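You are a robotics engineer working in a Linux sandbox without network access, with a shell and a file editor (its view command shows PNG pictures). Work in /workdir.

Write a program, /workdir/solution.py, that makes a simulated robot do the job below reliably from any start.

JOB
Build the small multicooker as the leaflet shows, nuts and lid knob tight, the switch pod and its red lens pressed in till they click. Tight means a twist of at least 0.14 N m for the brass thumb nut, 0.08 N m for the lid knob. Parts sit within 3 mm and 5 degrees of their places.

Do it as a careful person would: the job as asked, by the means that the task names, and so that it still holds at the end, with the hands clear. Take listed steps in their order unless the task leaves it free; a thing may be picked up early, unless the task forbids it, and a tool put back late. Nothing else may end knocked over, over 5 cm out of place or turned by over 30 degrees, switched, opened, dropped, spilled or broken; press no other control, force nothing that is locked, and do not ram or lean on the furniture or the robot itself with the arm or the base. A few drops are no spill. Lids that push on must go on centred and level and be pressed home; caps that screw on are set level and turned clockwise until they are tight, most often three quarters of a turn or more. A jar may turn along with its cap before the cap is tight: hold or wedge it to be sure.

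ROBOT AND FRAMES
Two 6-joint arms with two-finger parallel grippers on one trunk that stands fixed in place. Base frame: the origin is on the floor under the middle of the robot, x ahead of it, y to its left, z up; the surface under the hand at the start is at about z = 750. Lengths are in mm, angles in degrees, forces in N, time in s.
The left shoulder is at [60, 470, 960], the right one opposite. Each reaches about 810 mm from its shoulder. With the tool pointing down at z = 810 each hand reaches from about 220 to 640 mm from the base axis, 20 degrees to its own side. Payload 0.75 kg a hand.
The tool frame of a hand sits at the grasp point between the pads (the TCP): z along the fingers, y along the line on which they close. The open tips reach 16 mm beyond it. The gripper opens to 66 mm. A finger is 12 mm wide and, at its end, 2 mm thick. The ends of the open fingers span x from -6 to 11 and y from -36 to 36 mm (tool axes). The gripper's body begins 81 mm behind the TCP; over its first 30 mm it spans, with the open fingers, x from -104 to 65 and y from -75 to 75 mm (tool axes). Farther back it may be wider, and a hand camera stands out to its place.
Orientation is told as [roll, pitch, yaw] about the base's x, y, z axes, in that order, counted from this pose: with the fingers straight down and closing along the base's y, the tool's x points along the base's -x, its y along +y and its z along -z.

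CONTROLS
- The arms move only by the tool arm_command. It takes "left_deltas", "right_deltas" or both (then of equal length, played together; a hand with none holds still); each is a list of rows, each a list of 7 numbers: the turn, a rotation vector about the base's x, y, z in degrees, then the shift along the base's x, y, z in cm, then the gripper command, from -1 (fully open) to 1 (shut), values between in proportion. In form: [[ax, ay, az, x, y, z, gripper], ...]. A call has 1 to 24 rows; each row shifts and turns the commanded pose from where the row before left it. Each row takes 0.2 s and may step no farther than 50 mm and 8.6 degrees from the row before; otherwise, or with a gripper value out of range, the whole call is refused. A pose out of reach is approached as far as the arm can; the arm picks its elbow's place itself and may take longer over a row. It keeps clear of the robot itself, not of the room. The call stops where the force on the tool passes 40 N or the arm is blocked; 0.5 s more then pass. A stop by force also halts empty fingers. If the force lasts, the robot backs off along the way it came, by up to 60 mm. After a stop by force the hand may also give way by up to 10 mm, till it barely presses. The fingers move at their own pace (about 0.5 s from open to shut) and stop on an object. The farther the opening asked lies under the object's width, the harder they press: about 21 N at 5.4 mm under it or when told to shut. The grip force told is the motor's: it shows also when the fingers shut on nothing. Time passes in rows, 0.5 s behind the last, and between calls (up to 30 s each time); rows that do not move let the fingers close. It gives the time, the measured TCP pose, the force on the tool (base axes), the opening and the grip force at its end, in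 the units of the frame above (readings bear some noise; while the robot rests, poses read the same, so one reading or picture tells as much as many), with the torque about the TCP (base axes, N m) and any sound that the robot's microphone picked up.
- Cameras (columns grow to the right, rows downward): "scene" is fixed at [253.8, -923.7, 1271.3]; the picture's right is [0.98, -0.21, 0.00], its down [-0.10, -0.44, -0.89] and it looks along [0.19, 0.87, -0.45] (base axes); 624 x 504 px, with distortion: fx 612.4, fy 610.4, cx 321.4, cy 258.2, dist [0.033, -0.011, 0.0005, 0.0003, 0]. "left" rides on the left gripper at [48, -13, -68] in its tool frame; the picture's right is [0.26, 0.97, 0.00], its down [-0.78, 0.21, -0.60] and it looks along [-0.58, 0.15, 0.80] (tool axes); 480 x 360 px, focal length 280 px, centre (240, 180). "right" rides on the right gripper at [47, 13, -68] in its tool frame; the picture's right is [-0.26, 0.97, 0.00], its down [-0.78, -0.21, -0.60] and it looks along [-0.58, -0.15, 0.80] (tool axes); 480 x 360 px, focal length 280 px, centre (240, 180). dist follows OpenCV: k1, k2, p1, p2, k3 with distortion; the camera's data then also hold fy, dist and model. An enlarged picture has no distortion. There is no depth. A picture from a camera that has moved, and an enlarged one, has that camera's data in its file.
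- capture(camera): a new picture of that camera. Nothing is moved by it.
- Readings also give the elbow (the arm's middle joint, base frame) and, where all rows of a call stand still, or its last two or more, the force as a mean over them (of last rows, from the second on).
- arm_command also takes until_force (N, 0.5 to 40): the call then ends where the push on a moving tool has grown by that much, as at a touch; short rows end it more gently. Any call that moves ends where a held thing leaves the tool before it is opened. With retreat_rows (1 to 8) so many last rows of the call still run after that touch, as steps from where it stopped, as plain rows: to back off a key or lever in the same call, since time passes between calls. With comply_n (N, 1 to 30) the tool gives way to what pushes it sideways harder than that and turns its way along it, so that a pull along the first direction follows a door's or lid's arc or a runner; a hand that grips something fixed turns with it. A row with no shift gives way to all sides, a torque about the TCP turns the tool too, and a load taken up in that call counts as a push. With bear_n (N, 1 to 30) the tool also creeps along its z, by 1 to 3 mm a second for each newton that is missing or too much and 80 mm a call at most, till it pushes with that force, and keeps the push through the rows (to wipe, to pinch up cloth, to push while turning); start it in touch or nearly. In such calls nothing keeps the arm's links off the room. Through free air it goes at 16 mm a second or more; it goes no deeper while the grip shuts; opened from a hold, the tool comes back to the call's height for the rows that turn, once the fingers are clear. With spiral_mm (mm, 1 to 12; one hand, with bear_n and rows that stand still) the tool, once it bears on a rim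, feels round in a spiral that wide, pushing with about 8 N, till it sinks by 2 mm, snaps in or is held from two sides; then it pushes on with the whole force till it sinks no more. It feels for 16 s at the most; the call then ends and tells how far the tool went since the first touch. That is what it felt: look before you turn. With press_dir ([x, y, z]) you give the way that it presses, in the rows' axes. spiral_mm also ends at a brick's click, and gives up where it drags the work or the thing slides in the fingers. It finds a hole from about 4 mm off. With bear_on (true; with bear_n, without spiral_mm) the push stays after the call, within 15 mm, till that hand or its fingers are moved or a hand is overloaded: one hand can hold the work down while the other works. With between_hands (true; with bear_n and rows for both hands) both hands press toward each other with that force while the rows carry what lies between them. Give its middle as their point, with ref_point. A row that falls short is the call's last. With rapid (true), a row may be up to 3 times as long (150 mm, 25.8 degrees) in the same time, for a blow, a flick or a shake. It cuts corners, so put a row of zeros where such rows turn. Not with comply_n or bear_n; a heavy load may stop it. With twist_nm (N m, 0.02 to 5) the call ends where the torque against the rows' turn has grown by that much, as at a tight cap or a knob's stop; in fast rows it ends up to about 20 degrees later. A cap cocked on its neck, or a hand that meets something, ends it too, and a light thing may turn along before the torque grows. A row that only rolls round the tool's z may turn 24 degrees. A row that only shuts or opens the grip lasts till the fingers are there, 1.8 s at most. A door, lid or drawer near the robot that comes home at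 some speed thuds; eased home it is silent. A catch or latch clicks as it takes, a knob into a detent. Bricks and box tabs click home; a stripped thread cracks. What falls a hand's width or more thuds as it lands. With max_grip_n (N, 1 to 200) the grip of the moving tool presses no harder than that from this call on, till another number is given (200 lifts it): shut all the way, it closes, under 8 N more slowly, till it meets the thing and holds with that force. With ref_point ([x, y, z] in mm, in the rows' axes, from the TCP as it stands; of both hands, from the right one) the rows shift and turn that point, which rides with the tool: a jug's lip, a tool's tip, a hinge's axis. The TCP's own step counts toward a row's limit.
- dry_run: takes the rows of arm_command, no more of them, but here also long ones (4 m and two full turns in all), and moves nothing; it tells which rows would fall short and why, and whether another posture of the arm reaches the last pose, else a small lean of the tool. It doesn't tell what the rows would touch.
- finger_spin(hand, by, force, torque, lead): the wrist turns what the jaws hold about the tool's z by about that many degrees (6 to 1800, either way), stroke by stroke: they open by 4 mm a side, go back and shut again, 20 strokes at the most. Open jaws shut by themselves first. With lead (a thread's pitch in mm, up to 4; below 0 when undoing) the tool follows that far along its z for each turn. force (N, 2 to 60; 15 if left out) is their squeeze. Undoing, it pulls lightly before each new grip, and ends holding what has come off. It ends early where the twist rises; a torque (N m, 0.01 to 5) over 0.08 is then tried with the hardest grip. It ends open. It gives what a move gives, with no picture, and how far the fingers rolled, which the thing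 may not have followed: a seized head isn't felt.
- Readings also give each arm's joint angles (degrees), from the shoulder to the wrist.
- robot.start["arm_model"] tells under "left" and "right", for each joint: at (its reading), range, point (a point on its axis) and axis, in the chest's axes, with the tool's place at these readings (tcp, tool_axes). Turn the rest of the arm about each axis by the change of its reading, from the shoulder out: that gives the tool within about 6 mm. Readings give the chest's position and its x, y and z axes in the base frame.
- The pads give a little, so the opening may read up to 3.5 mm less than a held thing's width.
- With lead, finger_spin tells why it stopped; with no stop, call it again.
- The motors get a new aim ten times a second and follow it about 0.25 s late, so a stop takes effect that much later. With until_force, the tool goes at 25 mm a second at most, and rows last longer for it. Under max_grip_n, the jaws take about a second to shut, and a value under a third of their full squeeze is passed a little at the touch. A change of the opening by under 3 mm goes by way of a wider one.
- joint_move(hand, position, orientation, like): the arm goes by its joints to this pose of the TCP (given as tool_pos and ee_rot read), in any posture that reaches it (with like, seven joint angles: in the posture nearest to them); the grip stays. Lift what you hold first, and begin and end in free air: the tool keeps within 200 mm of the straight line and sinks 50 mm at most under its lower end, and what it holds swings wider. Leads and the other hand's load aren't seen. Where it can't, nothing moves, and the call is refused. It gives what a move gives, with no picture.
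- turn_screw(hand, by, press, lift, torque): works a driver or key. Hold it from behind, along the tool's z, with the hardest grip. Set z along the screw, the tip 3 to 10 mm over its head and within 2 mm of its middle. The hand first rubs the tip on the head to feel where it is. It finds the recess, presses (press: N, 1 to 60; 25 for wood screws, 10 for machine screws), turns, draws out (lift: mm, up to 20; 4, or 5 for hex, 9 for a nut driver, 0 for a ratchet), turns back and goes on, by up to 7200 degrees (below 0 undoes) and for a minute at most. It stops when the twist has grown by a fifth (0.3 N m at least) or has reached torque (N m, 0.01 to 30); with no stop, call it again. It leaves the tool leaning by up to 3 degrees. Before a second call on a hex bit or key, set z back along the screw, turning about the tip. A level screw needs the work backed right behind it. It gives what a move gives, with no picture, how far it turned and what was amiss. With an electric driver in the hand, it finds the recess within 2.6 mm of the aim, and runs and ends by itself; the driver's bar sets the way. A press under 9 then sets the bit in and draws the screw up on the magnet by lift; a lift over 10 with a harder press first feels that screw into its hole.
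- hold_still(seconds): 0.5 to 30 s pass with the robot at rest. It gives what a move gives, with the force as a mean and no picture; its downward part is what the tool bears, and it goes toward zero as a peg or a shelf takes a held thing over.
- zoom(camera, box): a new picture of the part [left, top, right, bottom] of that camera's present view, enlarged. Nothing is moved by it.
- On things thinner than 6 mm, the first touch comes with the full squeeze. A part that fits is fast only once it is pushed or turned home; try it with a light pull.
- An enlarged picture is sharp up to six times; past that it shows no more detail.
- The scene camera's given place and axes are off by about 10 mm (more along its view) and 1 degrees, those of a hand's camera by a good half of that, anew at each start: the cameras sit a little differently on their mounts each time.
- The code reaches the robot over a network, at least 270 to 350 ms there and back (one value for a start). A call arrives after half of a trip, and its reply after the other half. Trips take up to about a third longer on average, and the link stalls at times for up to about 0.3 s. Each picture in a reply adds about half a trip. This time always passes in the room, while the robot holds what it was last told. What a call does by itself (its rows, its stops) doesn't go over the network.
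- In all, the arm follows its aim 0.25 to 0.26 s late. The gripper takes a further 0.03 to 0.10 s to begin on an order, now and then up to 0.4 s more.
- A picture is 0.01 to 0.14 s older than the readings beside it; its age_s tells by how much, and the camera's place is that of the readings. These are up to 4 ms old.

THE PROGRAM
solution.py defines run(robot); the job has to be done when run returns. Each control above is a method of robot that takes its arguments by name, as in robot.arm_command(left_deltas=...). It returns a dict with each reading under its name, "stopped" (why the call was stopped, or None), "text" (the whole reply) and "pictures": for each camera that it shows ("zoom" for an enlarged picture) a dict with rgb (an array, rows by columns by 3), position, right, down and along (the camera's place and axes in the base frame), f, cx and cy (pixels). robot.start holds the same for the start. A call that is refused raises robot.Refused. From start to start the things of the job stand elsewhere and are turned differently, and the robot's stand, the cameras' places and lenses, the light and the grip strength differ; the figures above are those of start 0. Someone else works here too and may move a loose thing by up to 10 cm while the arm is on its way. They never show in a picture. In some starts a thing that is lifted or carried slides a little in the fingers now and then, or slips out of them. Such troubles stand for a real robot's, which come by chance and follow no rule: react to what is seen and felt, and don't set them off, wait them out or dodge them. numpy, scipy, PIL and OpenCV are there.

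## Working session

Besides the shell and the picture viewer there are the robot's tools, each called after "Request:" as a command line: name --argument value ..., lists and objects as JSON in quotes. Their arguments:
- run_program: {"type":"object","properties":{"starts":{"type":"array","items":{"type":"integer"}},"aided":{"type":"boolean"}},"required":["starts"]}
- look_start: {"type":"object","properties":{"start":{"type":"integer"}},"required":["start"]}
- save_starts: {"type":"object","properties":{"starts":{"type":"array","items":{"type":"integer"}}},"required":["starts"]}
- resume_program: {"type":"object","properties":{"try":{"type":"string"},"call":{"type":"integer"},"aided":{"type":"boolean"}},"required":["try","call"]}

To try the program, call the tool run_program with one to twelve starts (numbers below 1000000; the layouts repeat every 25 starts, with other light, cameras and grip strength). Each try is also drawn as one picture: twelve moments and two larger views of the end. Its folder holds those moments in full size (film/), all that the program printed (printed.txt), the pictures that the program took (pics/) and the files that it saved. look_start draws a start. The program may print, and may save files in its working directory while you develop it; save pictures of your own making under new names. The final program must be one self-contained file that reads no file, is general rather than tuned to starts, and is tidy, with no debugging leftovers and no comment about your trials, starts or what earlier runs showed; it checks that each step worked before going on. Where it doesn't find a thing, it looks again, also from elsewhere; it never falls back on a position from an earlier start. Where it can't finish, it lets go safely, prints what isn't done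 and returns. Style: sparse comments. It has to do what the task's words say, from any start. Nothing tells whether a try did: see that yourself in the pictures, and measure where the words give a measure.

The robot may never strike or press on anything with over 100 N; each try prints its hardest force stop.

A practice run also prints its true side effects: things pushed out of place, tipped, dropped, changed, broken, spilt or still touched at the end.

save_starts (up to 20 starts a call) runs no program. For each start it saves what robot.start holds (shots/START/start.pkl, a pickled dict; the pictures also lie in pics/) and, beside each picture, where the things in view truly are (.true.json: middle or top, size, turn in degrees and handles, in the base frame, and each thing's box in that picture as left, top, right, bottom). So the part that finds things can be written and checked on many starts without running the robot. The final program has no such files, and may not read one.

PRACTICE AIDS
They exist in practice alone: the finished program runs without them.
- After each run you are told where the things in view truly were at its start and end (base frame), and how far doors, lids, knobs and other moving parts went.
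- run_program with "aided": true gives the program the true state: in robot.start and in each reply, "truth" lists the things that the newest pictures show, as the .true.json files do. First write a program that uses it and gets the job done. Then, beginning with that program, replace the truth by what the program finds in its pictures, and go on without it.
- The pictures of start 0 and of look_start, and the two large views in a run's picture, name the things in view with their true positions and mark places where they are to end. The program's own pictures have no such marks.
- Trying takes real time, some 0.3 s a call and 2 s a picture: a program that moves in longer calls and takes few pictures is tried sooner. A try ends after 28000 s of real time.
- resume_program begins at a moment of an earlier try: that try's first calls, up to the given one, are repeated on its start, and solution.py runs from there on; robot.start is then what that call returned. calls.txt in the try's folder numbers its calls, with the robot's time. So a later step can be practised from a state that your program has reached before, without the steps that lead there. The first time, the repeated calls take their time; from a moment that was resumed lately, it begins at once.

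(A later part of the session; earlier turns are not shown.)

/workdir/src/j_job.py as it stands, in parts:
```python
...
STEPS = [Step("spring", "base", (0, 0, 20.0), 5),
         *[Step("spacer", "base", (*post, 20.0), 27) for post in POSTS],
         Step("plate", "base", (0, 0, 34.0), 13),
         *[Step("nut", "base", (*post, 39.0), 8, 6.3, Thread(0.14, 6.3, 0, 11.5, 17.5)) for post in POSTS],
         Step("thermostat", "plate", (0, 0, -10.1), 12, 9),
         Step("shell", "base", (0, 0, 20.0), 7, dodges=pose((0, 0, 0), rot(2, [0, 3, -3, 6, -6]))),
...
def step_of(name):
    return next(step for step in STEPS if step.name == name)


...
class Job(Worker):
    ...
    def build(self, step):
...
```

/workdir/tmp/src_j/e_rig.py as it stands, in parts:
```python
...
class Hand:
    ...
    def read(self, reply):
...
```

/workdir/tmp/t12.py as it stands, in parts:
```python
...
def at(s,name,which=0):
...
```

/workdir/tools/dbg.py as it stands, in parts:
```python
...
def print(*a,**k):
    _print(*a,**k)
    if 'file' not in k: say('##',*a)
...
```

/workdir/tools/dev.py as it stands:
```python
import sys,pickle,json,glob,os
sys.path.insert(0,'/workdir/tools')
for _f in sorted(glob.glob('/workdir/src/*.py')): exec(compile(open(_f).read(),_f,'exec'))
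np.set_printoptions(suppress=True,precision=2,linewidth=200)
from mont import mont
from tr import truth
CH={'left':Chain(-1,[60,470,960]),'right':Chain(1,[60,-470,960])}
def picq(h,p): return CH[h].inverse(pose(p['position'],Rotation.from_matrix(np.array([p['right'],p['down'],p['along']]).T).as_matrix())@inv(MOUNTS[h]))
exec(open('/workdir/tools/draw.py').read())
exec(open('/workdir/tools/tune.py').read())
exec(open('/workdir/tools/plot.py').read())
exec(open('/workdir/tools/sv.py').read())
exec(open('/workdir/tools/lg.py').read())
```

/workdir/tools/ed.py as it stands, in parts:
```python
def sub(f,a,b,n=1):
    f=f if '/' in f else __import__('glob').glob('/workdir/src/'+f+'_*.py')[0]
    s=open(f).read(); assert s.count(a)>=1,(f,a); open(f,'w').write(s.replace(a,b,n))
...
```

```bash
cd /workdir && cat src/g_world.py; cat tmp/t12.py; cat tmp/w3.py; cat tools/ed.py
```

```text
# ---------------------------------------------------------------- what is where

class Thing:
    """A part and its pose, which is None while it is lost; `last` then tells where it was, `fallen` whether that was aloft."""

    def __init__(self, kind, T=None):
        self.kind, self.shape, self.T = kind, kind.shape, T
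        self.built = self.loose = self.clicked = self.fallen = False
        self.last = None

    @property
    def middle(self):
        return apply(self.T, self.kind.middle)

    def lose(self, where):
        self.T, self.last, self.fallen = None, np.r_[where[:2], MAT_Z], where[2] > MAT_Z + self.kind.middle[2] + 12


class World:
    """The mat, the fixtures and the parts.

    `shunned` holds the hands and tool poses with which something has failed, `misses` the places where a grip found nothing.
    """

    def __init__(self, origin):
        self.origin = origin
        self.things = [Thing(kind) for kind in KINDS.values() for _ in range(COUNTS[kind.name])]
        self.obstacles = [(MAT, pose(origin))]
        self.leaflet, self.shunned, self.misses = None, [], []

    def forget(self):
        self.shunned, self.misses = [], []

    @contextlib.contextmanager
    def barring(self, shape, T):
        """Keeps the hands away from this shape for a while."""
        self.obstacles.append((shape, T))
        try:
            yield
        finally:
            self.obstacles.pop()

    def decoys(self):
        """Places that merely look like a small part: the loose plate's lugs, and where the fingers keep missing one."""
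        lugs = [apply(t.T, (*post, 5)) for t in self.all("plate") if t.T is not None and not t.built for post in POSTS]
        return lugs + [point for point in self.misses if np.sum(norm(np.array(self.misses) - point) < 6) > 2]

    def all(self, name):
        return [thing for thing in self.things if thing.kind.name == name]

    def solids(self, skip=()):
        return [(FIXTURES, pose(self.origin))] + [(t.shape, t.T) for t in self.things if t.T is not None and t not in skip]

    def inset(self, points):
        """How far inside the mat's edge the points lie."""
        p = np.asarray(points)[..., :2] - self.origin[:2]
        return np.minimum(p - MAT_LOW, MAT_HIGH - p).min(-1)

    def floor(self, points):
        return np.where(self.inset(points) > 0, MAT_Z, TABLE_Z)

    def decks(self, point):
        """The heights of those built parts under the point on which a small part can lie."""
        decks = [("base", (0, 0, 20.0), 77), ("plate", (0, 0, 14.0), 50)] + [("plate", (*post, 11.0), 14) for post in POSTS]
        return [t.T[2, 3] + at[2] for name, at, radius in decks for t in self.all(name)
                if t.built and norm((point - apply(t.T, at))[:2]) < radius]

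    def spots(self, pitch):
        """Points all over that part of the table on which things may lie."""
        xs, ys = np.meshgrid(np.arange(-212, 250, pitch), np.arange(-580, 581, pitch), indexing="ij")
        points = np.stack([xs, ys, 0 * xs], -1) + self.origin
        points[..., 2] = self.floor(points)
        return points

    def bare(self, points):
        """Whether nothing stands on or over these points."""
        return ~np.any([shape.blocks(apply(inv(T), points), 5000 * T[2, :3]) for shape, T in self.solids()], 0)

    def open_space(self, solids, kept=()):
        """A function that tells how far points on the table lie from the solids and from the outlines `kept`."""
        spots = self.spots(3.0)
        free = np.pad(np.ones(np.array(spots.shape[:2]) - 2, np.uint8), 1)

        def cells(points):
            return (points - spots[0, 0])[..., [1, 0]] / 3.0

        outlines = [apply(T, piece.edges[:, :3]) for shape, T in solids for piece in shape.pieces]
        for outline in outlines + list(kept) + [self.leaflet.corners]:
            cv2.fillConvexPoly(free, cv2.convexHull(cells(outline).round().astype(np.int32)), 0)
        space = cv2.distanceTransform(free, cv2.DIST_L2, 5) * 3.0
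        return lambda points: sample(space, cells(points) + 0.5)

    def relief(self, solids):
        """A function that tells how high the table, or the solids on it, reach under given points."""
        spots = self.spots(2.0)
        heights, points = np.float32(spots[..., 2]), np.vstack([apply(T, shape.points) for shape, T in solids])
        cells = np.clip((points - spots[0, 0])[:, :2] / 2 + 0.5, 0, np.array(heights.shape) - 1).astype(int)
        np.maximum.at(heights, tuple(cells.T), points[:, 2])
        heights = cv2.morphologyEx(heights, cv2.MORPH_CLOSE, np.ones((5, 5)))
        return lambda points: sample(heights, (points - spots[0, 0])[..., [1, 0]] / 2 + 0.5)

    def laid(self, kind, R, xy, floor=None):
        """The pose in which a part with the axes R rests with its middle over xy."""
        T = pose(np.r_[xy[:2], 0] - R @ kind.middle, R)
        points = apply(T, kind.shape.points[::5 if floor else 1])
        return shifted(T, EZ * np.max((floor or self.floor)(points) - points[:, 2]))

    def seats(self, kind, point, within):
        """The seats near the point that are ready for this kind of part, each with its step."""
        seats = [(t.T @ step.seat, step) for step in STEPS if step.name == kind.name for t in self.all(step.parent) if t.built]
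        return [(T, step) for T, step in seats if norm((T[:3, 3] - point)[:2]) < within]

    def fence_leaflet(self):
        """Keeps the hands out of the place behind the parts where the leaflet leans."""
        points = np.vstack([apply(t.T, t.kind.hull) for t in self.things if t.T is not None]) - self.origin
        front = max(208, points[np.abs(points[:, 1]) < 280, 0].max(initial=0) + 8)
        corners = mirrored([(front, 300, -12), (front + 115, 300, 260), (front + 400, 300, 260), (front + 400, 300, -12)])
        self.leaflet = Block(PALE, corners + self.origin)

    def room(self, balls, skip=(), within=12.0):
        """The room that each ball has, counted up to `within`."""
        (x, y, z), r = np.moveaxis(balls[..., :3], -1, 0), balls[..., 3]
        found = np.minimum.reduce([r + within, z - TABLE_Z, np.maximum(x - 140, z - 860),
                                   np.maximum(np.hypot(x - 60, np.abs(y) - 470) - 105, z - 1000)]) - r
        if self.leaflet:
            found = np.minimum(found, self.leaflet.distance(balls[..., :3].reshape(-1, 3)).reshape(r.shape) - r)
        for shape, T in self.obstacles + self.solids(skip):
            found = np.minimum(found, room_from(shape, T, balls, within))
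        return found


def room_from(shape, T, balls, within):
    """The room that the shape at T leaves each ball, counted up to `within`."""
    found, centre = np.full(balls.shape[:-1], within), apply(T, shape.centre)
    near = sum((balls[..., k] - centre[k]) ** 2 for k in range(3)) < (shape.radius + within + balls[..., 3]) ** 2
    if near.any():
        balls = balls[near]
        found[near] = shape.distance(apply(inv(T), balls[:, :3]), balls[:, 3] + within) - balls[:, 3]
    return found


# ---------------------------------------------------------------- finding things in pictures

def find_mat(views, lines_at):
    """The origin of the mat: that crossing of its grid which puts its edges where they show."""
    share = np.linspace(0.03, 0.97, 24)[:, None]
    corners = np.array([MAT_LOW, (MAT_HIGH[0], MAT_LOW[1]), MAT_HIGH, (MAT_LOW[0], MAT_HIGH[1])])
    edge = np.vstack([a + share * (b - a) for a, b in zip(corners, np.roll(corners, -1, 0))])
    inward = np.repeat([(0, 1), (-1, 0), (0, -1), (1, 0)], len(share), 0)
    origins = np.array(list(itertools.product(range(5, 15), range(-6, 7)))) * GRID + lines_at - [3.8, 8.9]
    score = np.zeros(len(origins))
    for view, side in itertools.product(views, (1, -1)):
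        xy = origins[:, None] + edge + side * 20 * inward
        uv = view.project(np.dstack([xy, np.full(xy.shape[:2], MAT_Z)]))
        score += side * np.sum((view.likeness(BLUE, uv) - 0.4) * view.frames(uv), 1)
    return np.r_[origins[score.argmax()], MAT_Z]


def colour_share(shape, T, views, others=()):
    """How well the colours in the pictures agree with the shape at T."""
    pick = np.arange(0, len(shape.skin), len(shape.skin) // 150 + 1)
    points, normals = apply(T, shape.skin[pick, :3] + 0.4 * shape.skin[pick, 3:]), shape.skin[pick, 3:] @ T[:3, :3].T
    total, weights = 0.0, 1e-6
    for view in views:
        weight = np.maximum(np.sum(unit(view.camera[:3, 3] - points) * normals, 1), 0)
        weight *= view.shows(points, [(shape, T)] + list(others))
        for colour in set(shape.colours[pick]):
            total += np.sum(view.likeness(colour, view.project(points)) * weight * (shape.colours[pick] == colour))
        weights += weight.sum()
    return total / weights


def proposals(world, kind, views, masked, floor, near, within):
    """Places, the likeliest first, where the pictures show the colours of this kind of part."""
    shape = kind.shape
    grid = world.spots(np.clip(shape.radius / 4, 4, 10))
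    grid[..., 2] = floor(grid)
    wanted = norm((grid - near)[..., :2]) < within if near is not None else np.ones(grid.shape[:2], bool)
    spots, best = grid[wanted], np.full(wanted.shape, -1.0)
    masks = [view.free.copy() for view in views]
    for (view, mask), (other, T) in itertools.product(zip(views, masks), masked):
        for piece in other.pieces:
            view.cover(apply(T, piece.edges[::3, :3]), mask)
    for rest in kind.rests[:2]:
        top = np.nonzero((shape.skin[:, 3:] @ rest[2] > 0.3) & ~shape.blocks(shape.skin[:, :3] + 0.3 * shape.skin[:, 3:], 2000 * rest[2]))[0]
        top = top[np.linspace(0, len(top) - 1, int(np.clip(shape.radius / 2, 6, 30))).astype(int)]
        lowest = (kind.hull @ rest[2]).min()
        inner = (shape.skin[top, :3] - kind.middle) @ rest.T
        inner[:, 2] = shape.skin[top, :3] @ rest[2] - lowest
        inner = (rot(2, 137.5 * np.arange(len(top)) - heading(inner)) @ inner[..., None])[..., 0]
        outer = ring_points(norm(inner[:, :2]).max() + 0.6 * inner[:, 2].max() + 5, inner[:, 2].mean(), 6)
        colours = np.r_[shape.colours[top], np.full(6, np.bincount(shape.colours[top]).argmax())]
        signs = np.r_[np.full(len(top), 1 / len(top)), np.full(6, -0.6 / 6)]
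        total, weights = np.zeros(len(spots)), np.zeros(len(spots))
        for view, mask in zip(views, masks):
            seen = np.nonzero(sample(mask, view.project(spots + EZ * inner[:, 2].mean())))[0]
            uv = view.project(spots[seen, None] + np.r_[inner, outer])
            free = sample(mask, uv)
            value = sum((view.likeness(c, uv[:, colours == c]) * free[:, colours == c]) @ signs[colours == c] for c in set(colours))
            weight = (view.f / norm(spots[seen] - view.camera[:3, 3])) ** 2
            total[seen] += weight * value
            weights[seen] += weight * (free[:, :len(top)].mean(1))
        best[wanted] = np.maximum(best[wanted], total / (weights + 0.3))
    peaks = (best >= cv2.dilate(best, np.ones((7, 7)))) & (best > 0.12)
    return grid[peaks][np.argsort(-best[peaks])]


def best_views(views, point, radius, others, count=3):
    points = point + np.r_[ring_points(0.7 * radius, 0, 8), [EZ * radius / 2]]
    worth = np.array([view.shows(points, others).mean() * view.scale(point) ** 0.7 for view in views])
    return [views[k] for k in np.argsort(-worth)[:count] if worth[k] > 0.3 * worth.max()]


def stances(world, kind, spot):
    """The poses in which the part may rest about the spot, in groups, each with its likelihood and sway."""
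    inset, reach = world.inset(spot), norm(kind.hull[:, :2]).max()
    levels = [z for z, there in ((MAT_Z, inset > -12), (TABLE_Z, inset < -3)) if there] + world.decks(spot)
    downhill = unit(np.array([world.inset(spot - e) - world.inset(spot + e) for e in np.eye(3)]))
    steepest = min(np.degrees(np.arctan(1.2 * (MAT_Z - TABLE_Z) / reach)), 30)
    tilts = np.linspace(0, steepest, 3 if steepest > 12 else 2)[1:] if -reach - 5 < inset < 12 else ()
    for k, rest in enumerate(kind.rests):
        if kind.name == "paddle" and k == 0:
            slots = [pose(world.origin + STAND, rot(2, 90))] + [shifted(t.T, 3 * EZ) for t in world.all("holder") if t.built]
            for slot, lean in itertools.product(slots, (-10, -5, 0, 5, 10)):
                if norm((spot - slot[:3, 3])[:2]) < 40:
                    yield slot @ pose(0.3 * abs(lean) * EZ, rot(2, [-8, 0, 8]) @ rot(1, lean)), 1, 2.5
            continue
        Rs = rot(2, kind.headings(rest, 10 if kind.shape.radius > 50 else 24 if kind.round else 15)) @ rest
        for z in levels:
            Ts = pose(spot * [1, 1, 0] - Rs @ kind.middle, Rs)
            yield shifted(Ts, EZ * (z - (kind.hull @ rest[2]).min() - Ts[0, 2, 3])), (1, 0.8, 0.7)[min(k, 2)], kind.sway
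        for tilt in tilts if k < 2 else ():
            yield [world.laid(kind, rotvec(tilt * np.cross(EZ, downhill)) @ R, spot) for R in Rs], (0.9, 0.7)[k], 4.0


def perches(world, kind, spot, relief):
    """As `stances`, for a part that has fallen on others or onto its seat."""
    for seat, step in world.seats(kind, spot, 25):
        yield shifted(seat, np.arange(0, min(step.entry, 15) + 2, 3.0)[:, None] * EZ), 1, 3.0
    for rest in kind.rests[:2]:
        Rs = rot(2, kind.headings(rest, 20 if kind.shape.radius > 50 else 24)) @ rest
        if world.laid(kind, rest, spot, relief)[2, 3] < world.laid(kind, rest, spot)[2, 3] + 3:
            continue
        for tilt, count in ((0, 1), (14, 8), (30, 12), (46, 18)) if kind.shape.radius > 30 else ((0, 1), (20, 8)):
            Ts = np.array([[world.laid(kind, rotvec(turn) @ R, spot, relief) for R in Rs] for turn in ring_points(tilt, 0, count)])
            for k in np.argsort(apply(Ts, [kind.middle])[..., 0, 2].mean(1))[:3]:
                yield Ts[k], 0.7, 7.0


def evidence(shape, views, T, offsets, blurred):
    """How much speaks for the shape at T shifted by each offset, when it may lie `blurred` mm off."""
    total = 0.0
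    for view in views:
        level = int(np.clip(np.round(np.log2(blurred * view.scale(apply(T, shape.centre)))), 0, 4))
        on, whole = view.support(view.lines(shape, T, most=200), T, offsets, level)
        total = total + on - 0.25 * whole
    return total


def hunt(shape, views, T, spread, others, reach):
    """As `snap`, but also from the likeliest level shifts within reach, lest the lines catch on the wrong edges."""
    offsets = np.array(list(itertools.product(*[np.linspace(-reach, reach, 13)] * 2, [0])))
    scores = np.float32(evidence(shape, views, T, offsets, reach / 8)).reshape(13, 13)
    peaks = np.nonzero((scores >= cv2.dilate(scores, np.ones((3, 3)))).ravel())[0]
    fits = [refine(shape, views, shifted(T, offsets[k]), T, spread, others, 1.0) for k in peaks[np.argsort(-scores.ravel()[peaks])[:3]]]
    return max(fits + [snap(shape, views, T, spread, others, 0.6 * reach)], key=lambda fit: fit.share)


def spun(shape, views, T):
    """The pose T, turned a little about its own axis to where most speaks for it."""
    return max(T @ pose((0, 0, 0), rot(2, np.arange(-12, 12.1, 1.5))), key=lambda U: evidence(shape, views, U, np.zeros((1, 3)), 1.2)[0])


def outdoes(fit, other):
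    """Whether clearly more of the fit's lines lie on edges, by share and by length."""
    margin = min(0.07, 100 / (fit.length + 1))
    return fit.share > other.share + margin and (fit.share - margin / 2) * fit.length > other.share * other.length


def gaping(kind, T, views, others):
    """1 if close views show a rim all round where the open box at T has its mouth, -1 if they show none, else 0."""
    (x, y, z), run = kind.hull.max(0), np.linspace(-0.7, 0.7, 7)
    rim, inside = (apply(T, np.array(mirrored([(t * x, y - d, z) for t in run]) + mirrored([(s * (x - d), 2, z) for s in (1, -1)])))
                   for d in (1.5, 4.0))
    verdict = 0
    for view in views:
        shown = view.shows(rim, others) & view.shows(inside, others)
        if shown.sum() > 11 and view.scale(rim[0]) > 2.6 and unit(view.camera[:3, 3] - rim.mean(0)) @ T[:3, 2] > 0.3:
            steps = np.log(np.divide(*(sample(view.rgb, view.project(points[shown])) + 4.0 for points in (rim, inside))))
            verdict += np.sign(np.percentile(np.abs(steps).mean(1), 30) - 0.12) * view.scale(rim[0])
    return np.sign(verdict)


def mouth_checked(kind, T, views, others):
    """The pose T itself or, for an open box, one of the same outline that has the mouth where it shows."""
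    if kind.name not in ("cup", "holder"):
        return T
    turns = rot(1, [180, 90, 270] if kind.name == "cup" else [180])
    return max([T, *(T @ pose(kind.middle - turns @ kind.middle, turns))],
               key=lambda U: gaping(kind, U, views, others) + 0.4 * (U is T) + 0.1 * U[2, 2])


def merit_of(shape, fit, views, others, wary):
    """How surely the fit is the part; if `wary`, much of the part has to be in sight."""
    least = 2.5 * shape.radius * views[0].scale(fit.T[:3, 3])
    shown = max(view.shows(apply(fit.T, shape.points[::9]), others).mean() for view in views) if wary else 1
    return fit.share * colour_share(shape, fit.T, views, others) ** 0.4 * fit.length / np.hypot(fit.length, least) * min(1, 0.3 + 1.4 * shown)


def search(world, kind, views, spot, others, before=None, relief=None):
    """The merit and the best fit of this kind of part about the spot: as `before`, on the table or on the relief."""
    shape = kind.shape
    others = [(s, T) for s, T in others if norm(apply(T, s.centre) - spot) < s.radius + shape.radius + 120]
    views = best_views(views, spot + kind.middle / 2 if before is None else apply(before, kind.middle), shape.radius, others)
    if not views:
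        return 0.0, None
    pitch = np.clip(shape.radius / 8, 2, 4.5)
    offsets = np.array(list(itertools.product(*[np.arange(-4, 5) * pitch] * 2, [0])))

    def settled(T, likely, sway):
        spread = about(spread_of([sway, sway, 8], [5, 5, 0.5 + 0.4 * sway]), T, apply(T, shape.centre))
        fit = refine(shape, views, T, T, spread, others, 1.6 * pitch)
        if fit.share > 0.25:
            fit = refine(shape, views, fit.T, T, spread, others, 0.7 * pitch)
        return (fit.share - 0.3) * fit.length * likely, fit, likely, sway

    tries = []
    for Ts, likely, sway in itertools.chain(stances(world, kind, spot), perches(world, kind, spot, relief) if relief else ()):
        scores = np.array([evidence(shape, views[:2], T, offsets, 0.6 * pitch) for T in Ts])
        for rank, k in enumerate(np.argsort(-scores.max(1))[:2]):
            tries.append((scores[k].max() * likely * 0.8 ** rank, shifted(Ts[k], offsets[scores[k].argmax()]), likely, sway))
    tries.sort(key=lambda t: -t[0])
    found = [settled(*t[1:]) for t in tries[:1] + [t for t in tries[1:5] if t[0] > 0.5 * tries[0][0]]]
    if before is not None:
        moved = shifted(before, offsets[evidence(shape, views[:2], before, offsets, 0.6 * pitch).argmax()])
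        found += [settled(T, likely, 0.4 if tilt_of(before) < 2 else 3.0) for T, likely in ((before, 1.15), (moved, 1.1))]
    _, fit, likely, sway = max(found, key=lambda f: f[0])
    if not kind.round and tilt_of(fit.T) < 35 and fit.share > 0.25:
        Ts = fit.T @ pose((0, 0, 0), rot(2, kind.headings(np.eye(3), 200 / shape.radius)))
        scores = np.array([evidence(shape, views, T, np.zeros((1, 3)), 2.0)[0] for T in Ts])
        peaks = np.nonzero((scores >= np.roll(scores, 1)) & (scores >= np.roll(scores, -1)))[0]
        found += [settled(Ts[k], likely, sway) for k in peaks[np.argsort(-scores[peaks])[:3]]]
    fit = max(found, key=lambda f: f[0])[1]
    if fit.share > 0.35:
        fit.T = mouth_checked(kind, fit.T, views, others)
    return merit_of(shape, fit, views, others, relief or shape.radius < 30), fit


def about(spread, T, pivot):
    """The covariance of the pose T from one whose turns are about the pivot."""
    lever = np.eye(6)
    lever[3:, :3] = np.radians(np.cross(np.eye(3), T[:3, 3] - pivot)).T
    return lever @ spread @ lever.T


def detect(world, thing, views, near=None, within=0.0, taken=()):
    """Looks for a part in the pictures, away from the other parts and the points `taken`; returns its merit and pose."""
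    others, best = world.solids([thing]), (0.0, None)
    taken = [*taken, *world.decoys(), *(apply(T, thing.kind.middle) for shape, T in others if shape is thing.shape)]
    count = 7 if thing.shape.radius > 30 or 0 < within < 50 else 30 if near is None else 20
    relief = world.relief(others) if thing.fallen else None
    floor = relief or world.floor
    maskings = (others, []) if relief else ([(shape, T) for shape, T in others if near is None or shape not in (BASE, PLATE)],)
    spots = [spot for masked in maskings for spot in proposals(world, thing.kind, views, masked, floor, near, within)[:count]]
    for spot in spots if near is None else [np.r_[near[:2], floor(near)]] + spots:
        merit, fit = search(world, thing.kind, views, spot, others, relief=relief)
        if merit > best[0] and not (thing.kind.name == "paddle" and fit.T[2, 2] > 0.9):
            points = apply(fit.T, thing.shape.points[::7])
            depth = -np.min([s.distance(apply(inv(T), points), 0) for s, T in others], 0)
            twin = any(norm(point - apply(fit.T, thing.kind.middle)) < 12 for point in taken)
            merit *= 0 if twin or depth.max() > 4 or np.mean(depth > 0.5) > 0.12 else 0.7 if depth.max() > 1.5 else 1
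        if merit > best[0] and not (world.leaflet and world.leaflet.distance(apply(fit.T, thing.kind.hull)).mean() < -8):
            best = merit, fit.T
        if best[0] > (0.4 if thing.shape.radius > 30 else 0.45):
            break
    return best
import sys; A=sys.argv[1:]
exec(open('tmp/w3.py').read())
def at(s,name,which=0):
    run='051_start%d'%s; cs=[]; hit=False
    for l in open('runs/%s/trace.txt'%run,errors='ignore'):
        if '=====' in l: c=int(l.split()[0])
        if 'no hand can take the %s'%name in l: cs.append(int(l.split()[0]))
    c=cs[which]; fs=sorted(int(f.split('_')[-1][:-4]) for f in glob.glob('runs/%s/state_*.pkl'%run))
    c=max(f for f in fs if f<=c); j=from_run(0,'runs/%s/state_%d.pkl'%(run,c))
    for t in j.world.things:
        if t.T is None:
            for f in fs[::-1]:
                T=pickle.load(open('runs/%s/state_%d.pkl'%(run,f),'rb'))['things'][j.world.things.index(t)][0] if f<c else None
                if T is not None: t.T=T; break
    return j,c
CASES=[(126,'holder'),(134,'pod'),(134,'paddle'),(137,'cup'),(145,'holder'),(126,'cup'),(145,'cup'),(143,'holder')]
if not A:
  ims=[]
  for s,name in CASES:
    j,c=at(s,name); t=j.world.all(name)[0]; st=step_of(name); p=j.planner(t); g=shifted(j.seat(st),st.free*EZ)
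    last=p.options(g,lift=st.entry-st.free+12)[0][0]
    print('--',s,c,name,t.middle,'first',p.first[0].min(1),'last',last.min(1))
    if p.first[0].min()>60: why(j,t)
    if last.min()>60: why(j,t,g)
    ims.append(top(j.world,j.site,tag='%d %s'%(s,name)))
  cv2.imwrite('tmp/m.png',np.vstack([np.hstack(ims[i:i+2]) for i in (0,2,4)])[...,::-1])
import sys; sys.argv=sys.argv[:1]
exec(open('/workdir/tools/why.py').read())
def from_run(k,path):
    j=Tele(k); S=pickle.load(open(path,'rb')); j.rig.cal.x=S['x']; W=j.world=World(S['origin']); W.leaflet=Block(PALE,S['leaflet'])
    for t,(T,b) in zip(W.things,S['things']): t.T,t.built=T,b
    j.site,j.kept,j.done=S['site'],S['kept'],S['done']; return j
if 0:
    j=from_run(7,'/workdir/runs/044_start7/state_56.pkl'); W=j.world
    f=W.all('spacer')[2]; pts=apply(f.T,SPACER.points[::7]); d=-np.min([s.distance(apply(inv(T),pts),0) for s,T in W.solids([f])],0); print(d.max(),np.mean(d>.5))
    f.T=W.laid(f.kind,np.eye(3),[247,291]); print(W.origin,W.all('spring')[0].middle-W.origin)
    sp=W.all("spring")[0]; T0=sp.T
    try: j.build(STEPS[0])
    except Setback as e: print(e)
    print(j.out,[t.kind.name for t in j.fixed])
    sp.T=T0; sp.built=False; W.things=[t for t in W.things if t.kind.name in('base','spring')]; why(j,W.all('spring')[0])
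def sub(f,a,b,n=1):
    f=f if '/' in f else __import__('glob').glob('/workdir/src/'+f+'_*.py')[0]
    s=open(f).read(); assert s.count(a)>=1,(f,a); open(f,'w').write(s.replace(a,b,n))
def between(f,a,b,new):
    f=f if '/' in f else __import__('glob').glob('/workdir/src/'+f+'_*.py')[0]
    s=open(f).read(); i=s.index(a); j=s.index(b,i) if b else len(s); open(f,'w').write(s[:i]+new+s[j:])
```

```bash
cd /workdir && python - <<'E'
exec(open('tools/ed.py').read())
sub('g',"30) - 0.12) * view","30) - 0.08) * view")
E
cat > tmp/t14.py <<'E'
import sys,time; B=sys.argv[1:]; sys.argv=sys.argv[:1]+['x']
exec(open('tmp/t12.py').read())
for b in B:
    s,name=b.split(':'); j,c=at(int(s),name); t0=time.time()
    j.steps=[st for st in STEPS if STEPS.index(st)>=STEPS.index(step_of(name))]
    try: j.build(step_of(name)); print(b,'OK',j.out,round(time.time()-t0))
    except Setback as e: print(b,'FAIL',e,j.out,round(time.time()-t0))
E
(python tmp/t14.py 126:holder 145:holder 137:cup > tmp/o14.txt 2>&1 &) ; grep -a '##\|=====' runs/051_start133/trace.txt | sed -n 1,80p; cat runs/051_start133/printed.txt | tail -40; cat tools/why.py; cat tools/tele.py | head -80
```

```text
  48 ===== spring t=124 cpu=34 wall=227
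  48 ===== base t=124 cpu=34 wall=227
  99 ## Setback: the spring has slid in the fingers
  99 ===== spring t=222 cpu=41 wall=393
 118 ## Setback: the spring has slid in the fingers
 119 ===== spring t=262 cpu=44 wall=455
 149 ===== spacer t=304 cpu=46 wall=559
 190 ===== spacer t=372 cpu=51 wall=674
 214 ===== spacer t=406 cpu=53 wall=737
 235 ===== plate t=438 cpu=55 wall=795
 286 ===== nut t=534 cpu=61 wall=952
 385 ===== nut t=711 cpu=64 wall=1389
 487 ===== nut t=896 cpu=67 wall=1843
 586 ===== thermostat t=1080 cpu=70 wall=2337
 606 ===== shell t=1111 cpu=72 wall=2391
 655 ===== pod t=1213 cpu=80 wall=2563
 739 ## The pod is on its seat, but was not heard to click.
 744 ===== lens t=1364 cpu=91 wall=2900
 794 ===== pot t=1433 cpu=96 wall=3061
 828 ===== lid t=1493 cpu=99 wall=3162
 837 ## Setback: the lid has slid in the fingers
 838 ===== lid t=1514 cpu=99 wall=3201
 862 ===== knob t=1555 cpu=101 wall=3268
 984 ===== cup t=1758 cpu=108 wall=3731
 994 ## Setback: the cup has slid in the fingers
 997 ===== cup t=1784 cpu=110 wall=3779
1033 ===== holder t=1840 cpu=114 wall=3890
1053 ## Setback: no hand can take the holder to its place
1053 ===== holder t=1874 cpu=117 wall=3944
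1079 ===== paddle t=1913 cpu=120 wall=4017
1103 ## Setback: the cooker is not where it was
1103 ===== paddle t=1956 cpu=122 wall=4102
1193 ## Setback: the base cannot be found
1193 ===== paddle t=2228 cpu=202 wall=4446
1284 ## Setback: the base cannot be found
1284 ===== paddle t=2516 cpu=290 wall=4817
1380 ## Setback: the base cannot be found
1380 ===== paddle t=2818 cpu=381 wall=5206
1428 ===== end t=2974 cpu=427 wall=5406
Setback: the spring has slid in the fingers
Setback: the spring has slid in the fingers
The pod is on its seat, but was not heard to click.
Setback: the lid has slid in the fingers
Setback: the cup has slid in the fingers
Setback: no hand can take the holder to its place
Setback: the cooker is not where it was
Setback: the base cannot be found
Setback: the base cannot be found
Setback: the base cannot be found
done 17 calls 1428 t=2974 cpu=427 wall=5406
import sys; ARGS=sys.argv[1:]; __name__='x'
exec(open('/workdir/tools/tele.py').read())
np.set_printoptions(precision=1)
def load(tag):
    j=Tele(int(tag.split('_')[0])); Ts,j.site,j.kept=pickle.load(open(f'/workdir/tmp/fail{tag}.pkl','rb'))
    for t,(T,b) in zip(j.world.things,Ts): t.T,t.built=T,b
    return j
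def why(j,t,T=None):
    W=j.world; T=t.T if T is None else T; p=Planner(W,j.hands,t,j.kept,[]); print(t.kind.name,apply(T,t.kind.middle),'tilt %.0f'%tilt_of(T),'d',[round(norm((T[:3,3]-h.chain.shoulder)[:2])) for h in j.hands],'front',W.leaflet.low[0].round(),'cost',p.options(T)[0].min())
    out=[]; tools=T@t.kind.alike[:,None]@p.poses
    for h in j.hands:
        ok=(strain(h,tools)<np.inf)&(tools[...,2,2]<.05)&(np.abs(tools[...,2,1])<.55)
        for a,g in zip(*np.nonzero(ok)):
            U=tools[a,g]; rooms=[W.room(arm_balls(h,P,p.balls[g]),[t]) for P in (U,hover(U,.25),hover(U,.6),hover(U),shifted(U,25*EZ))]; rooms=np.array(rooms); k=np.unravel_index(rooms.argmin(),rooms.shape)
            out.append((rooms.min(),h,U,g,k))
    for r,h,U,g,k in sorted(out,key=lambda o:-o[0])[:4]:
        P=(U,hover(U,.25),hover(U,.6),hover(U),shifted(U,25*EZ))[k[0]]; b=arm_balls(h,P,p.balls[g])[k[1]]
        d={'table':b[2]-TABLE_Z,'leaflet':W.leaflet.distance(b[None,:3])[0],'mat':MAT.distance(b[None,:3]-W.origin)[0],'fix':FIXTURES.distance(b[None,:3]-W.origin)[0],'body':max(b[0]-140,b[2]-860)}; d.update({u.kind.name:u.shape.distance(apply(inv(u.T),b[None,:3]))[0] for u in W.things if u is not t})
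        print('   room %.1f'%r,h.name,'tilt %.0f'%(180-tilt_of(U)),'elbow %.0f'%h.readings_for(U)[2],'hover ok',h.reaches(hover(U)),'stage',k[0],'ball',np.r_[p.balls[g],np.zeros((6,4))][k[1]],min(d,key=d.get))
if ARGS:
  for a in ARGS:
    tag,name=a.split(':'); j=load(tag)
    for t in j.world.all(name):
        if not t.built: why(j,t)
def dbg(tag,name,k=0):
    j=load(tag); t=[t for t in j.world.all(name) if not t.built][k]; st=STEPS[int(tag.split('_')[1])]; p=j.planner(t); g=shifted(j.seat(st),st.free*EZ)
    last=p.options(g,lift=st.entry-st.free+12)[0][0]
    print('--',tag,name,t.middle,'first',p.first[0].min(1),'last',last.min(1))
    if p.first[0].min()>60: why(j,t)
    if last.min()>60: why(j,t,g)
    lean=lambda c:sorted(set(int(round(np.degrees(np.arctan2(p.poses[g][0,2],-p.poses[g][2,2])))) for h,g in zip(*np.nonzero(c<np.inf))))
    print('  first leans',lean(p.first[0]),'\n  last',lean(last))
    for r in t.kind.rests:
        s=p.stages([r]); print('  rest',r[2].round(1),len(s),lean(np.min([x[2] for x in s],0)) if s else '')
    return j,t,p
# tele.py starts... : plans the whole job with teleporting skills
exec(open('/workdir/tools/dev.py').read())
import time
exec(open('/workdir/tools/worlds.py').read()); exec(open('/workdir/tools/top.py').read())
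np.set_printoptions(precision=0)
class FakeRobot:
    def __init__(s,k): s.start=pickle.load(open(f'/workdir/shots/{k}/start.pkl','rb'))
Job.done=property(lambda s:len(STEPS)-len(s.steps),lambda s,n:setattr(s,'steps',STEPS[n:]))
class Tele(Job):
    def __init__(s,k,shift=(0,0)):
        super().__init__(FakeRobot(k%12)); s.rig.cal.x=pickle.load(open(f'/workdir/tmp/sv{k%12}.pkl','rb'))[1]; W=s.world=true_world(k) if k<12 else random_world(k); s.out=[]
        s.missing=[t.kind.name for t in W.things if t.T is None]
        W.things=[t for t in W.things if t.T is not None]; W.fence_leaflet()
        for h in s.hands: h.q=h.readings_for(parking(h))
        def follow(ways,**k):
            for h,w in ways.items(): h.q=w[-1]; h.opening=h.width if not h.held else h.grip.width
        s.rig.follow=follow
    def note(s,*a): s.out.append(' '.join(map(str,a)))
    def pick(s,t,m):
        h=m.hand; s.travel(h,hover(t.T@m.grip.T),m.grip.opening); h.q=h.readings_for(t.T@m.grip.T); h.grip=m.grip; h.held=t; h.hold=h.taken=inv(m.grip.T); h.opening=m.grip.width; h.width=0
        b=m.goal@m.grip.T
        s.note('%s:%s(t%.0f>%.0f e%.0f>%.0f%s)%s'%(t.kind.name,h.name[0],180-tilt_of(h.tool),180-tilt_of(b),h.q[2],h.readings_for(b)[2],' sk%.0f'%np.degrees(np.arcsin(abs(h.tool[2,1]))) if abs(h.tool[2,1])>.1 else '','' if m.final else '>%s'%m.goal[:2,3].round())); return True
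    def release(s,h):
        h.held.T=h.tool@h.hold; h.held=None; h.width=h.opening=h.grip.opening; h.q=h.readings_for(hover(h.tool))
    def lay(s,t,m):
        s.travel(m.hand,shifted(m.goal,14*EZ)@inv(m.hand.hold)); m.hand.q=m.hand.readings_for(m.goal@inv(m.hand.hold)); s.release(m.hand); t.T=shifted(m.goal,-t.kind.drop*EZ); return True
    def press(s,t):
        p=Planner(s.world,s.hands,t,[],s.world.things,t.kind.presses); h,g=p.cheapest(*p.first); h.width=h.opening=g.opening; s.travel(h,hover(t.T@g.T,.6)); s.note('press:%s(t%.0f>0 e%.0f>99)'%(h.name[0],180-tilt_of(t.T@g.T),h.q[2])); return True
    def confirm(s,*a): return True
    def insert(s,st,h): h.q=h.readings_for(h.held.kind.matched(s.seat(st),h.tool@h.hold)@inv(h.hold))
    def screw(s,w): r=np.array(s.roll_range(w.hand,w.tool)); r[1]-r[0]<300 and s.note('roll',r)
    def inspect(s,st,t,h): s.look_at(t.middle,130+t.shape.radius); t.T=s.seat(st); return True
    def regain(s):
        e=sys.exc_info()[1]; raise e
def sim(k,shift=(0,0)):
    j=Tele(k,shift); t0=time.time(); res='ok'
    for i,st in enumerate(STEPS):
        if not [t for t in j.world.all(st.name) if not t.built]: continue
        try: j.build(st); j.done+=1
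        except Setback as e:
            j.note('\n   FAIL',st.name,e,'\n'); res='FAIL'; cv2.imwrite(f'/workdir/tmp/fail{k}_{i}.png',top(j.world,j.site,tag='%d %s'%(k,str(e)[:40]))[...,::-1]); pickle.dump(([(t.T,t.built) for t in j.world.things],j.site,j.kept),open(f'/workdir/tmp/fail{k}_{i}.pkl','wb'))
            t=[t for t in j.world.all(st.name) if not t.built][0]; j.base.built=True; j.site=j.base.T; t.T=j.seat(st); t.built=True
            for h in j.hands: h.held=None; h.q=h.readings_for(parking(h))
    print('== start',k,res,'origin',j.world.origin[:2],'site',j.site[:2,3],round(heading(j.site[:3,0])),'missing',j.missing,'%.0fs'%(time.time()-t0)); print('  ',' '.join(j.out if 'v' in sys.argv else [o for o in j.out if o[0] in '\nr' or max(map(int,re.findall(r'[t>](\d+)[> ]',o)[:2]))>44 or min(map(int,re.search(r'e(\d+)>(\d+)',o).groups()))<36]),len(j.out),flush=True)
if __name__=='__main__':
    for k in sys.argv[1:]: k.isdigit() and sim(int(k))
```

View /workdir/runs/051_start133/film.png

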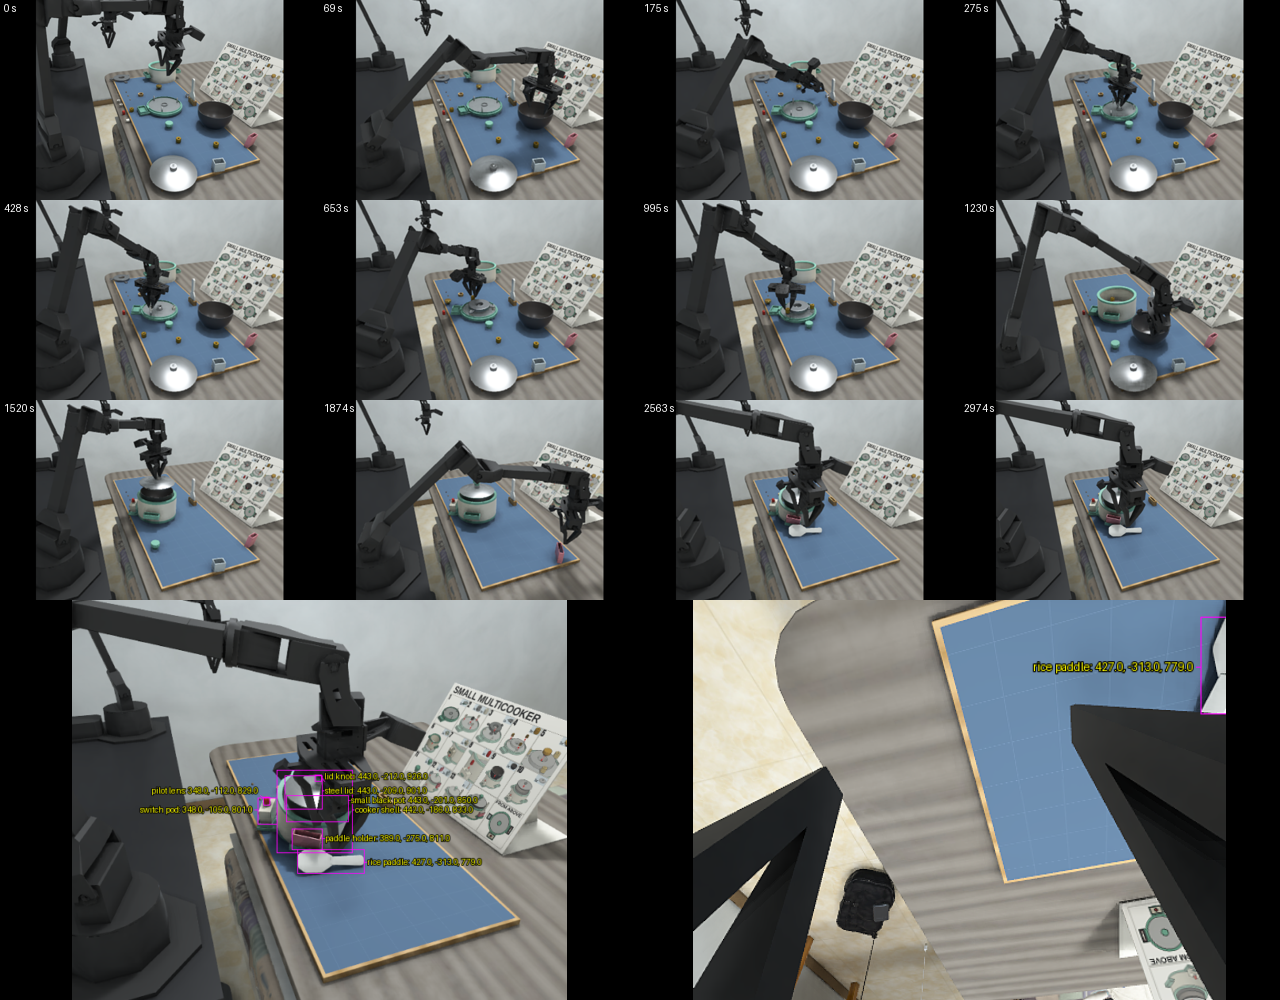

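```bash
cd /workdir && awk '$1>=1050 && $1<=1106' runs/051_start133/trace.txt | cut -c1-230; cat tmp/o14.txt
```

```text
1050 PICK holder right [ 624. -521.  785.] tilt 0 -> seat tilt 0
1051 travel right [ 626. -523.  870.] err [-0.1 -0.3 -0.2  0.6 -0.3  1.7]
1053   search 0.77 share 0.87
1053 confirm holder False [ 88.9 155.5  -0.4  -1.    1.8  50.8] tilt 179 drift [0. 0. 0. 0. 0. 0.]
1053 picked False open 64.8 of 56.0
1053 ## Setback: no hand can take the holder to its place
1053 ===== holder t=1874 cpu=117 wall=3944
1054 travel right [ 564. -499.  971.] err [ 0.   0.1 -0.4 -0.3 -0.3 -2.6]
1055 found [('holder', 622, -519, 786, 1)]
1055 PICK holder right [ 622. -519.  786.] tilt 16 -> seat tilt 15
1056 travel right [ 610. -512.  869.] err [ 0.3 -0.1 -0.  -0.4 -0.3 -0.9]
1058   search 0.76 share 0.85
1058 confirm holder True [-0.7 -0.6 -0.6  0.9 -1.1  2.8] tilt 2 drift [0. 0. 0. 0. 0. 0.]
1059   settle [ 0.3 -0.1  0.6] 1
1061   settle [-0.1 -0.9  0.3] 2
1062 picked True open 55.5 of 56.0
1064 travel right [ 400. -242.  889.] err [-0.   0.  -0.  -1.4 -1.8 -2.5]
1066   size_up 0.78 len 1994 [-0.5 -0.   0.2 -0.2  0.3 -0.8] open 55.5
1066   cooker 0.45/0.45 len 4285 [ 0.4 -1.1  0.4  0. ]
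1066   parent 0.45 len 2955 [ 0.5  0.  -0.7 -1.6  0.1  0.2]
1068   size_up 0.77 len 1977 [-0.7 -0.   0.1 -0.2  0.4 -0.8] open 55.5
1068   parent 0.52 len 1922 [ 0.2  0.   0.   0.1 -0.2 -0.4]
1070   size_up 0.76 len 1976 [-0.5  0.1  0.3 -0.1  0.3 -0.8] open 55.5
1070   parent 0.50 len 1815 [ 0.2 -0.1  0.2 -0.  -0.  -0.5]
1072   size_up 0.76 len 1969 [ 0.   0.2  0.6 -0.1  0.1 -0.7] open 55.5
1072   parent 0.49 len 1884 [ 0.8  0.  -0.1 -0.  -0.2  0.1]
1072 lined up [-1.  -0.4 -0.5 -0.  -0.2 16.7]
1073   touch [-0.  -0.1  0.3  0.   1.3 -0.4] F [1.3, 0.9, 1.2]
1074   touch [ 0.2 -0.4  0.2  0.7  0.9  1.9] F [-1.4, -1.1, 5.8]
1076   touch [ 0.1 -0.7  0.3  0.7  2.1  1.9] F [0.1, -0.2, -2.6]
1079   cooker 0.36/0.54 len 5185 [-0.1 -1.9 -1.2  0. ]
1079   parent 0.53 len 3850 [-0.2  0.1 -0.1 -0.3  0.  -0.7]
1079 inspect True 0.68 [-0.1  0.2  0.8  0.5  0.5 -0.6] [ 0.1 -0.2 -0.8  0.   0.   0.6]
1079 built holder 
1079 ===== paddle t=1913 cpu=120 wall=4017
1079 PICK paddle right [ 650. -111.  829.] tilt 37 -> seat tilt 38
1080 travel right [ 619. -113.  906.] err [ 0.3 -0.3 -0.1  1.7  1.1  3. ]
1081 confirm paddle True [-0.  -2.3  3.   6.1 -0.2  1.1] tilt 1 drift [0. 0. 0. 0. 0. 0.]
1082   settle [ 1.1 -0.4  0.2] 1
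1083   settle [-0.6 -0.3  0.2] 1
1084 picked True open 16.9 of 19.0
1086 travel right [ 395. -246.  965.] err [-0.6  0.2  0.1 -1.6 -1.9 -6.5]
1087   size_up 0.64 len 664 [-2.4 -2.3 -3.9 -2.2 -0.4  2.6] open 16.7
1087   cooker 0.70/0.75 len 1036 [-0.3  0.8 -0.5  0. ]
1087   parent 0.00 len 0 [0. 0. 0. 0. 0. 0.]
1089   size_up 0.64 len 673 [-2.7 -2.2 -4.3 -2.2 -0.3  2.5] open 16.7
1089   parent 0.00 len 0 [0. 0. 0. 0. 0. 0.]
1091   size_up 0.65 len 672 [-1.7 -2.  -2.7 -2.3 -0.2  2.5] open 16.7
1091   parent 0.00 len 0 [0. 0. 0. 0. 0. 0.]
1093   size_up 0.65 len 679 [-2.4 -2.  -4.  -2.4 -0.6  2.5] open 16.8
1093   parent 0.00 len 0 [0. 0. 0. 0. 0. 0.]
1094 lined up [ 0.1 -0.5 -0.3  1.3 -0.3 48.5]
1095   touch [ 0.4 -0.3 -0.4  1.8  0.7  2.4] F [0.7, -1.0, 6.9]
1096   touch [ 0.6 -0.3 -0.1  1.3  3.3  2.6] F [0.6, 1.6, 6.5]
1097   touch [-0.2  0.1  0.1 -1.3  0.6 -2.4] F [-0.1, 1.1, 3.0]
1098   touch [-0.3  0.2  0.1 -1.5 -0.4 -2.7] F [0.9, 0.2, 1.9]
1100   touch [ 0.1 -0.5  0.2  0.   0.7  1.9] F [2.9, 1.1, -2.7]
1102 travel right [ 391. -275. 1004.] err [ 0.1  0.2 -0.4 -1.1 -0.2 -0.7]
1103 ## Setback: the cooker is not where it was
1103 ===== paddle t=1956 cpu=122 wall=4102
1104 travel right [ 462. -217.  971.] err [ 0.1 -0.  -0.5 -1.7  1.1 -1.7]
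1105   detect base 0.10 [ 448. -202.  762.]
1106 travel right [ 452. -327.  979.] err [ 0.  -0.1 -0.1  0.7 -0.8  2.5]
```

```bash
cd /workdir && awk '$1>=655 && $1<=746' runs/051_start133/trace.txt | cut -c1-200
```

```text
 655   cooker 0.56/0.56 len 5688 [ 0.3 -0.4 -1.3  0. ]
 655   parent 0.44 len 2431 [-0.1  0.2 -0.2  0.2 -0.2 -0. ]
 655 inspect True 0.72 [ 0.1 -0.  -1.3 -0.7 -0.4  0.3] [-0.1  0.   1.3  0.   0.  -0.3]
 655 built shell 
 655 ===== pod t=1213 cpu=80 wall=2563
 655 PICK pot right [ 651. -311.  799.] tilt 8 -> [ 511. -371.  762.] tilt 8
 656 travel right [ 599. -367.  903.] err [-0.3  0.3  0.  -0.6 -1.6  0.3]
 657 confirm pot True [ 0.4 -0.8 -0.   0.9  0.6  1.6] tilt 0 drift [ 0.3 -0.   0.  -0.2  0.2 -1.9]
 658   settle [0.4 0.5 0.8] 1
 659   settle [-0.2 -0.4  0.1] 1
 660 picked True open 3.1 of 3.0
 661 travel right [ 495. -440.  880.] err [ 0.   0.5  0.1 -2.4  0.9 -1.9]
 662   size_up 0.81 len 306 [-1.9 -0.6  3.3 -6.4  1.9 -3. ] open 3.1
 664   touch [-0.1  0.3  0.1 -1.3 -0.5  2.8] F [-3.1, -1.7, 9.2]
 666   touch [-0.1 -0.1 -0.1  1.   1.2  0.5] F [0.6, 0.2, -2.3]
 668 confirm pot True [ 1.1  0.9 -0.   2.5  2.8  0.3] tilt 1 drift [0. 0. 0. 0. 0. 0.]
 668 PICK pod right [ 731. -184.  773.] tilt 46 -> [ 601. -481.  762.] tilt 45
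 669 travel right [ 695. -199.  840.] err [-0.1 -0.1  0.4 -1.7  2.3  1.9]
 671   search 0.47 share 0.66
 671 confirm pod True [ 0.2  0.9  0.3  0.2 -0.   0.8] tilt 0 drift [0. 0. 0. 0. 0. 0.]
 672   settle [1.  0.1 1.2] 1
 673   settle [0.8 0.6 1.1] 1
 674 picked True open 27.0 of 28.0
 675 travel right [ 598. -486.  830.] err [-0.5  0.3 -0.5 -0.3 -4.6 -2.9]
 676   size_up 0.78 len 993 [ 0.5  0.2  0.1  0.1 -0.4  1.2] open 27.0
 678   touch [ 0.2 -0.6 -0.1  2.3  0.4  6.8] F [-3.2, -1.1, 10.1]
 680   touch [ 0.   0.3  0.1 -0.9  1.  -4.1] F [4.8, -0.5, -2.7]
 681 PICK pod right [ 604. -480.  785.] tilt 7 -> seat tilt 7
 682 travel right [ 612. -485.  862.] err [-0.3 -0.6 -0.1  1.5  0.3  0.9]
 684   search 0.65 share 0.78
 684 confirm pod True [ 0.2 -0.8  0.9 -1.   0.6  3. ] tilt 1 drift [0. 0. 0. 0. 0. 0.]
 685   settle [ 0.  -0.8  0.5] 1
 686   settle [0.5 0.5 0.8] 1
 687 picked True open 48.8 of 50.0
 689 travel right [353. -97. 837.] err [-0.2 -0.1 -0.4 -3.2 -1.6 -3.1]
 691   size_up 0.71 len 1849 [ 0.3  0.4  0.1  0.6 -0.5 -0.2] open 48.8
 691   cooker 0.89/0.93 len 1291 [-0.   0.  -0.7  0. ]
 691   parent 0.38 len 782 [ 0.2 -0.1  0.3 -1.1  0.6  0. ]
 693   size_up 0.71 len 1471 [ 0.1  0.3  0.6  0.7 -0.3 -0.4] open 48.8
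 693   parent 0.00 len 0 [0. 0. 0. 0. 0. 0.]
 695   size_up 0.74 len 1205 [-0.1  1.   0.3  1.3 -0.2 -0.5] open 48.8
 695   parent 0.00 len 0 [0. 0. 0. 0. 0. 0.]
 695 lined up [-0.3 -0.5  0.2  1.1  0.4 13.6]
 696   touch [ 0.3 -0.3  0.2  0.7  2.4  1.4] F [-1.2, 0.0, 4.5]
 697   touch [ 0.4 -0.7  0.1  2.5  2.4  3.9] F [-1.2, 0.4, 7.9]
 698   wiggle 1.8 2.3951323454829208 [ 0.7 -0.5 -0.1  3.8  4.4  5.9]
 699   touch [ 0.8 -0.4  0.   2.9  3.5  3.9] F [3.3, 3.8, 2.4]
 701   touch [ 0.4 -0.1  0.3  1.9  1.9  0.4] F [-0.3, -0.2, -1.7]
 704 travel right [356. -95. 871.] err [-0.3  0.1  0.3 -0.   0.6 -0.9]
 711   settle [-1.5 -1.   1.4] 5
 712   touch [ 0.7 -0.1 -0.2  0.3  2.8  5.2] F [-3.1, -0.8, 11.2]
 718   touch [ 0.   0.2  0.1  1.3 -1.5 -1.1] F [-0.2, -0.4, -2.1]
 719 PRESSED pod False
 721   cooker 0.54/0.54 len 4307 [-0.3  0.6 -0.1  0. ]
 721   parent 0.44 len 2017 [-0.3  0.  -0.6 -1.   0.3 -1.2]
 722 travel right [ 325. -103.  887.] err [ 0.2 -0.2 -0.3  0.9 -0.8  0.1]
 724   cooker 0.46/0.55 len 10212 [0.6 2.7 0.  0. ]
 724   parent 0.49 len 5484 [ 0.2 -0.5  0.  -0.1  0.1 -1.1]
 724 inspect True 0.35 [ 0.3  0.2 -4.4  0.3  0.   1.1] [-0.3 -0.2  4.4  0.   0.  -1.1]
 725 travel right [355. -98. 865.] err [ 0.2  0.1 -0.1  3.  -1.   0.2]
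 731   settle [-1.  -1.9  1.5] 4
 732   touch [ 0.6 -0.1  0.2 -1.1  2.5  4.6] F [-0.3, 0.2, 9.7]
 738   touch [-0.3  0.4  0.4 -0.8 -1.8 -1.9] F [-0.1, -0.1, -2.7]
 739 PRESSED pod False
 739 ## The pod is on its seat, but was not heard to click.
 741   cooker 0.56/0.51 len 4757 [-0.1  0.  -0.3  0. ]
 741   parent 0.43 len 2444 [ 0.2 -0.1 -0.6 -0.  -0.1 -1.4]
 742 travel right [ 325. -103.  887.] err [-0.2 -0.2  0.2 -1.  -0.8 -2.9]
 744   cooker 0.52/0.53 len 9982 [0.6 0.7 1.1 0. ]
 744   parent 0.48 len 5654 [ 0.2 -0.6  0.  -0.1  0.  -1.4]
 744 inspect False 0.35 [ 0.7  0.  -1.2  1.5  0.9 -2.3] [ 9.6 -6.4  0.3  3.   6.8  6.5]
 744 built pod 
 744 ===== lens t=1364 cpu=91 wall=2900
 744 PICK lens right [312. -79. 761.] tilt 0 -> seat tilt 0
 745 travel right [309. -77. 837.] err [ 0.5 -0.2  0.1  2.  -0.1 -2.1]
```

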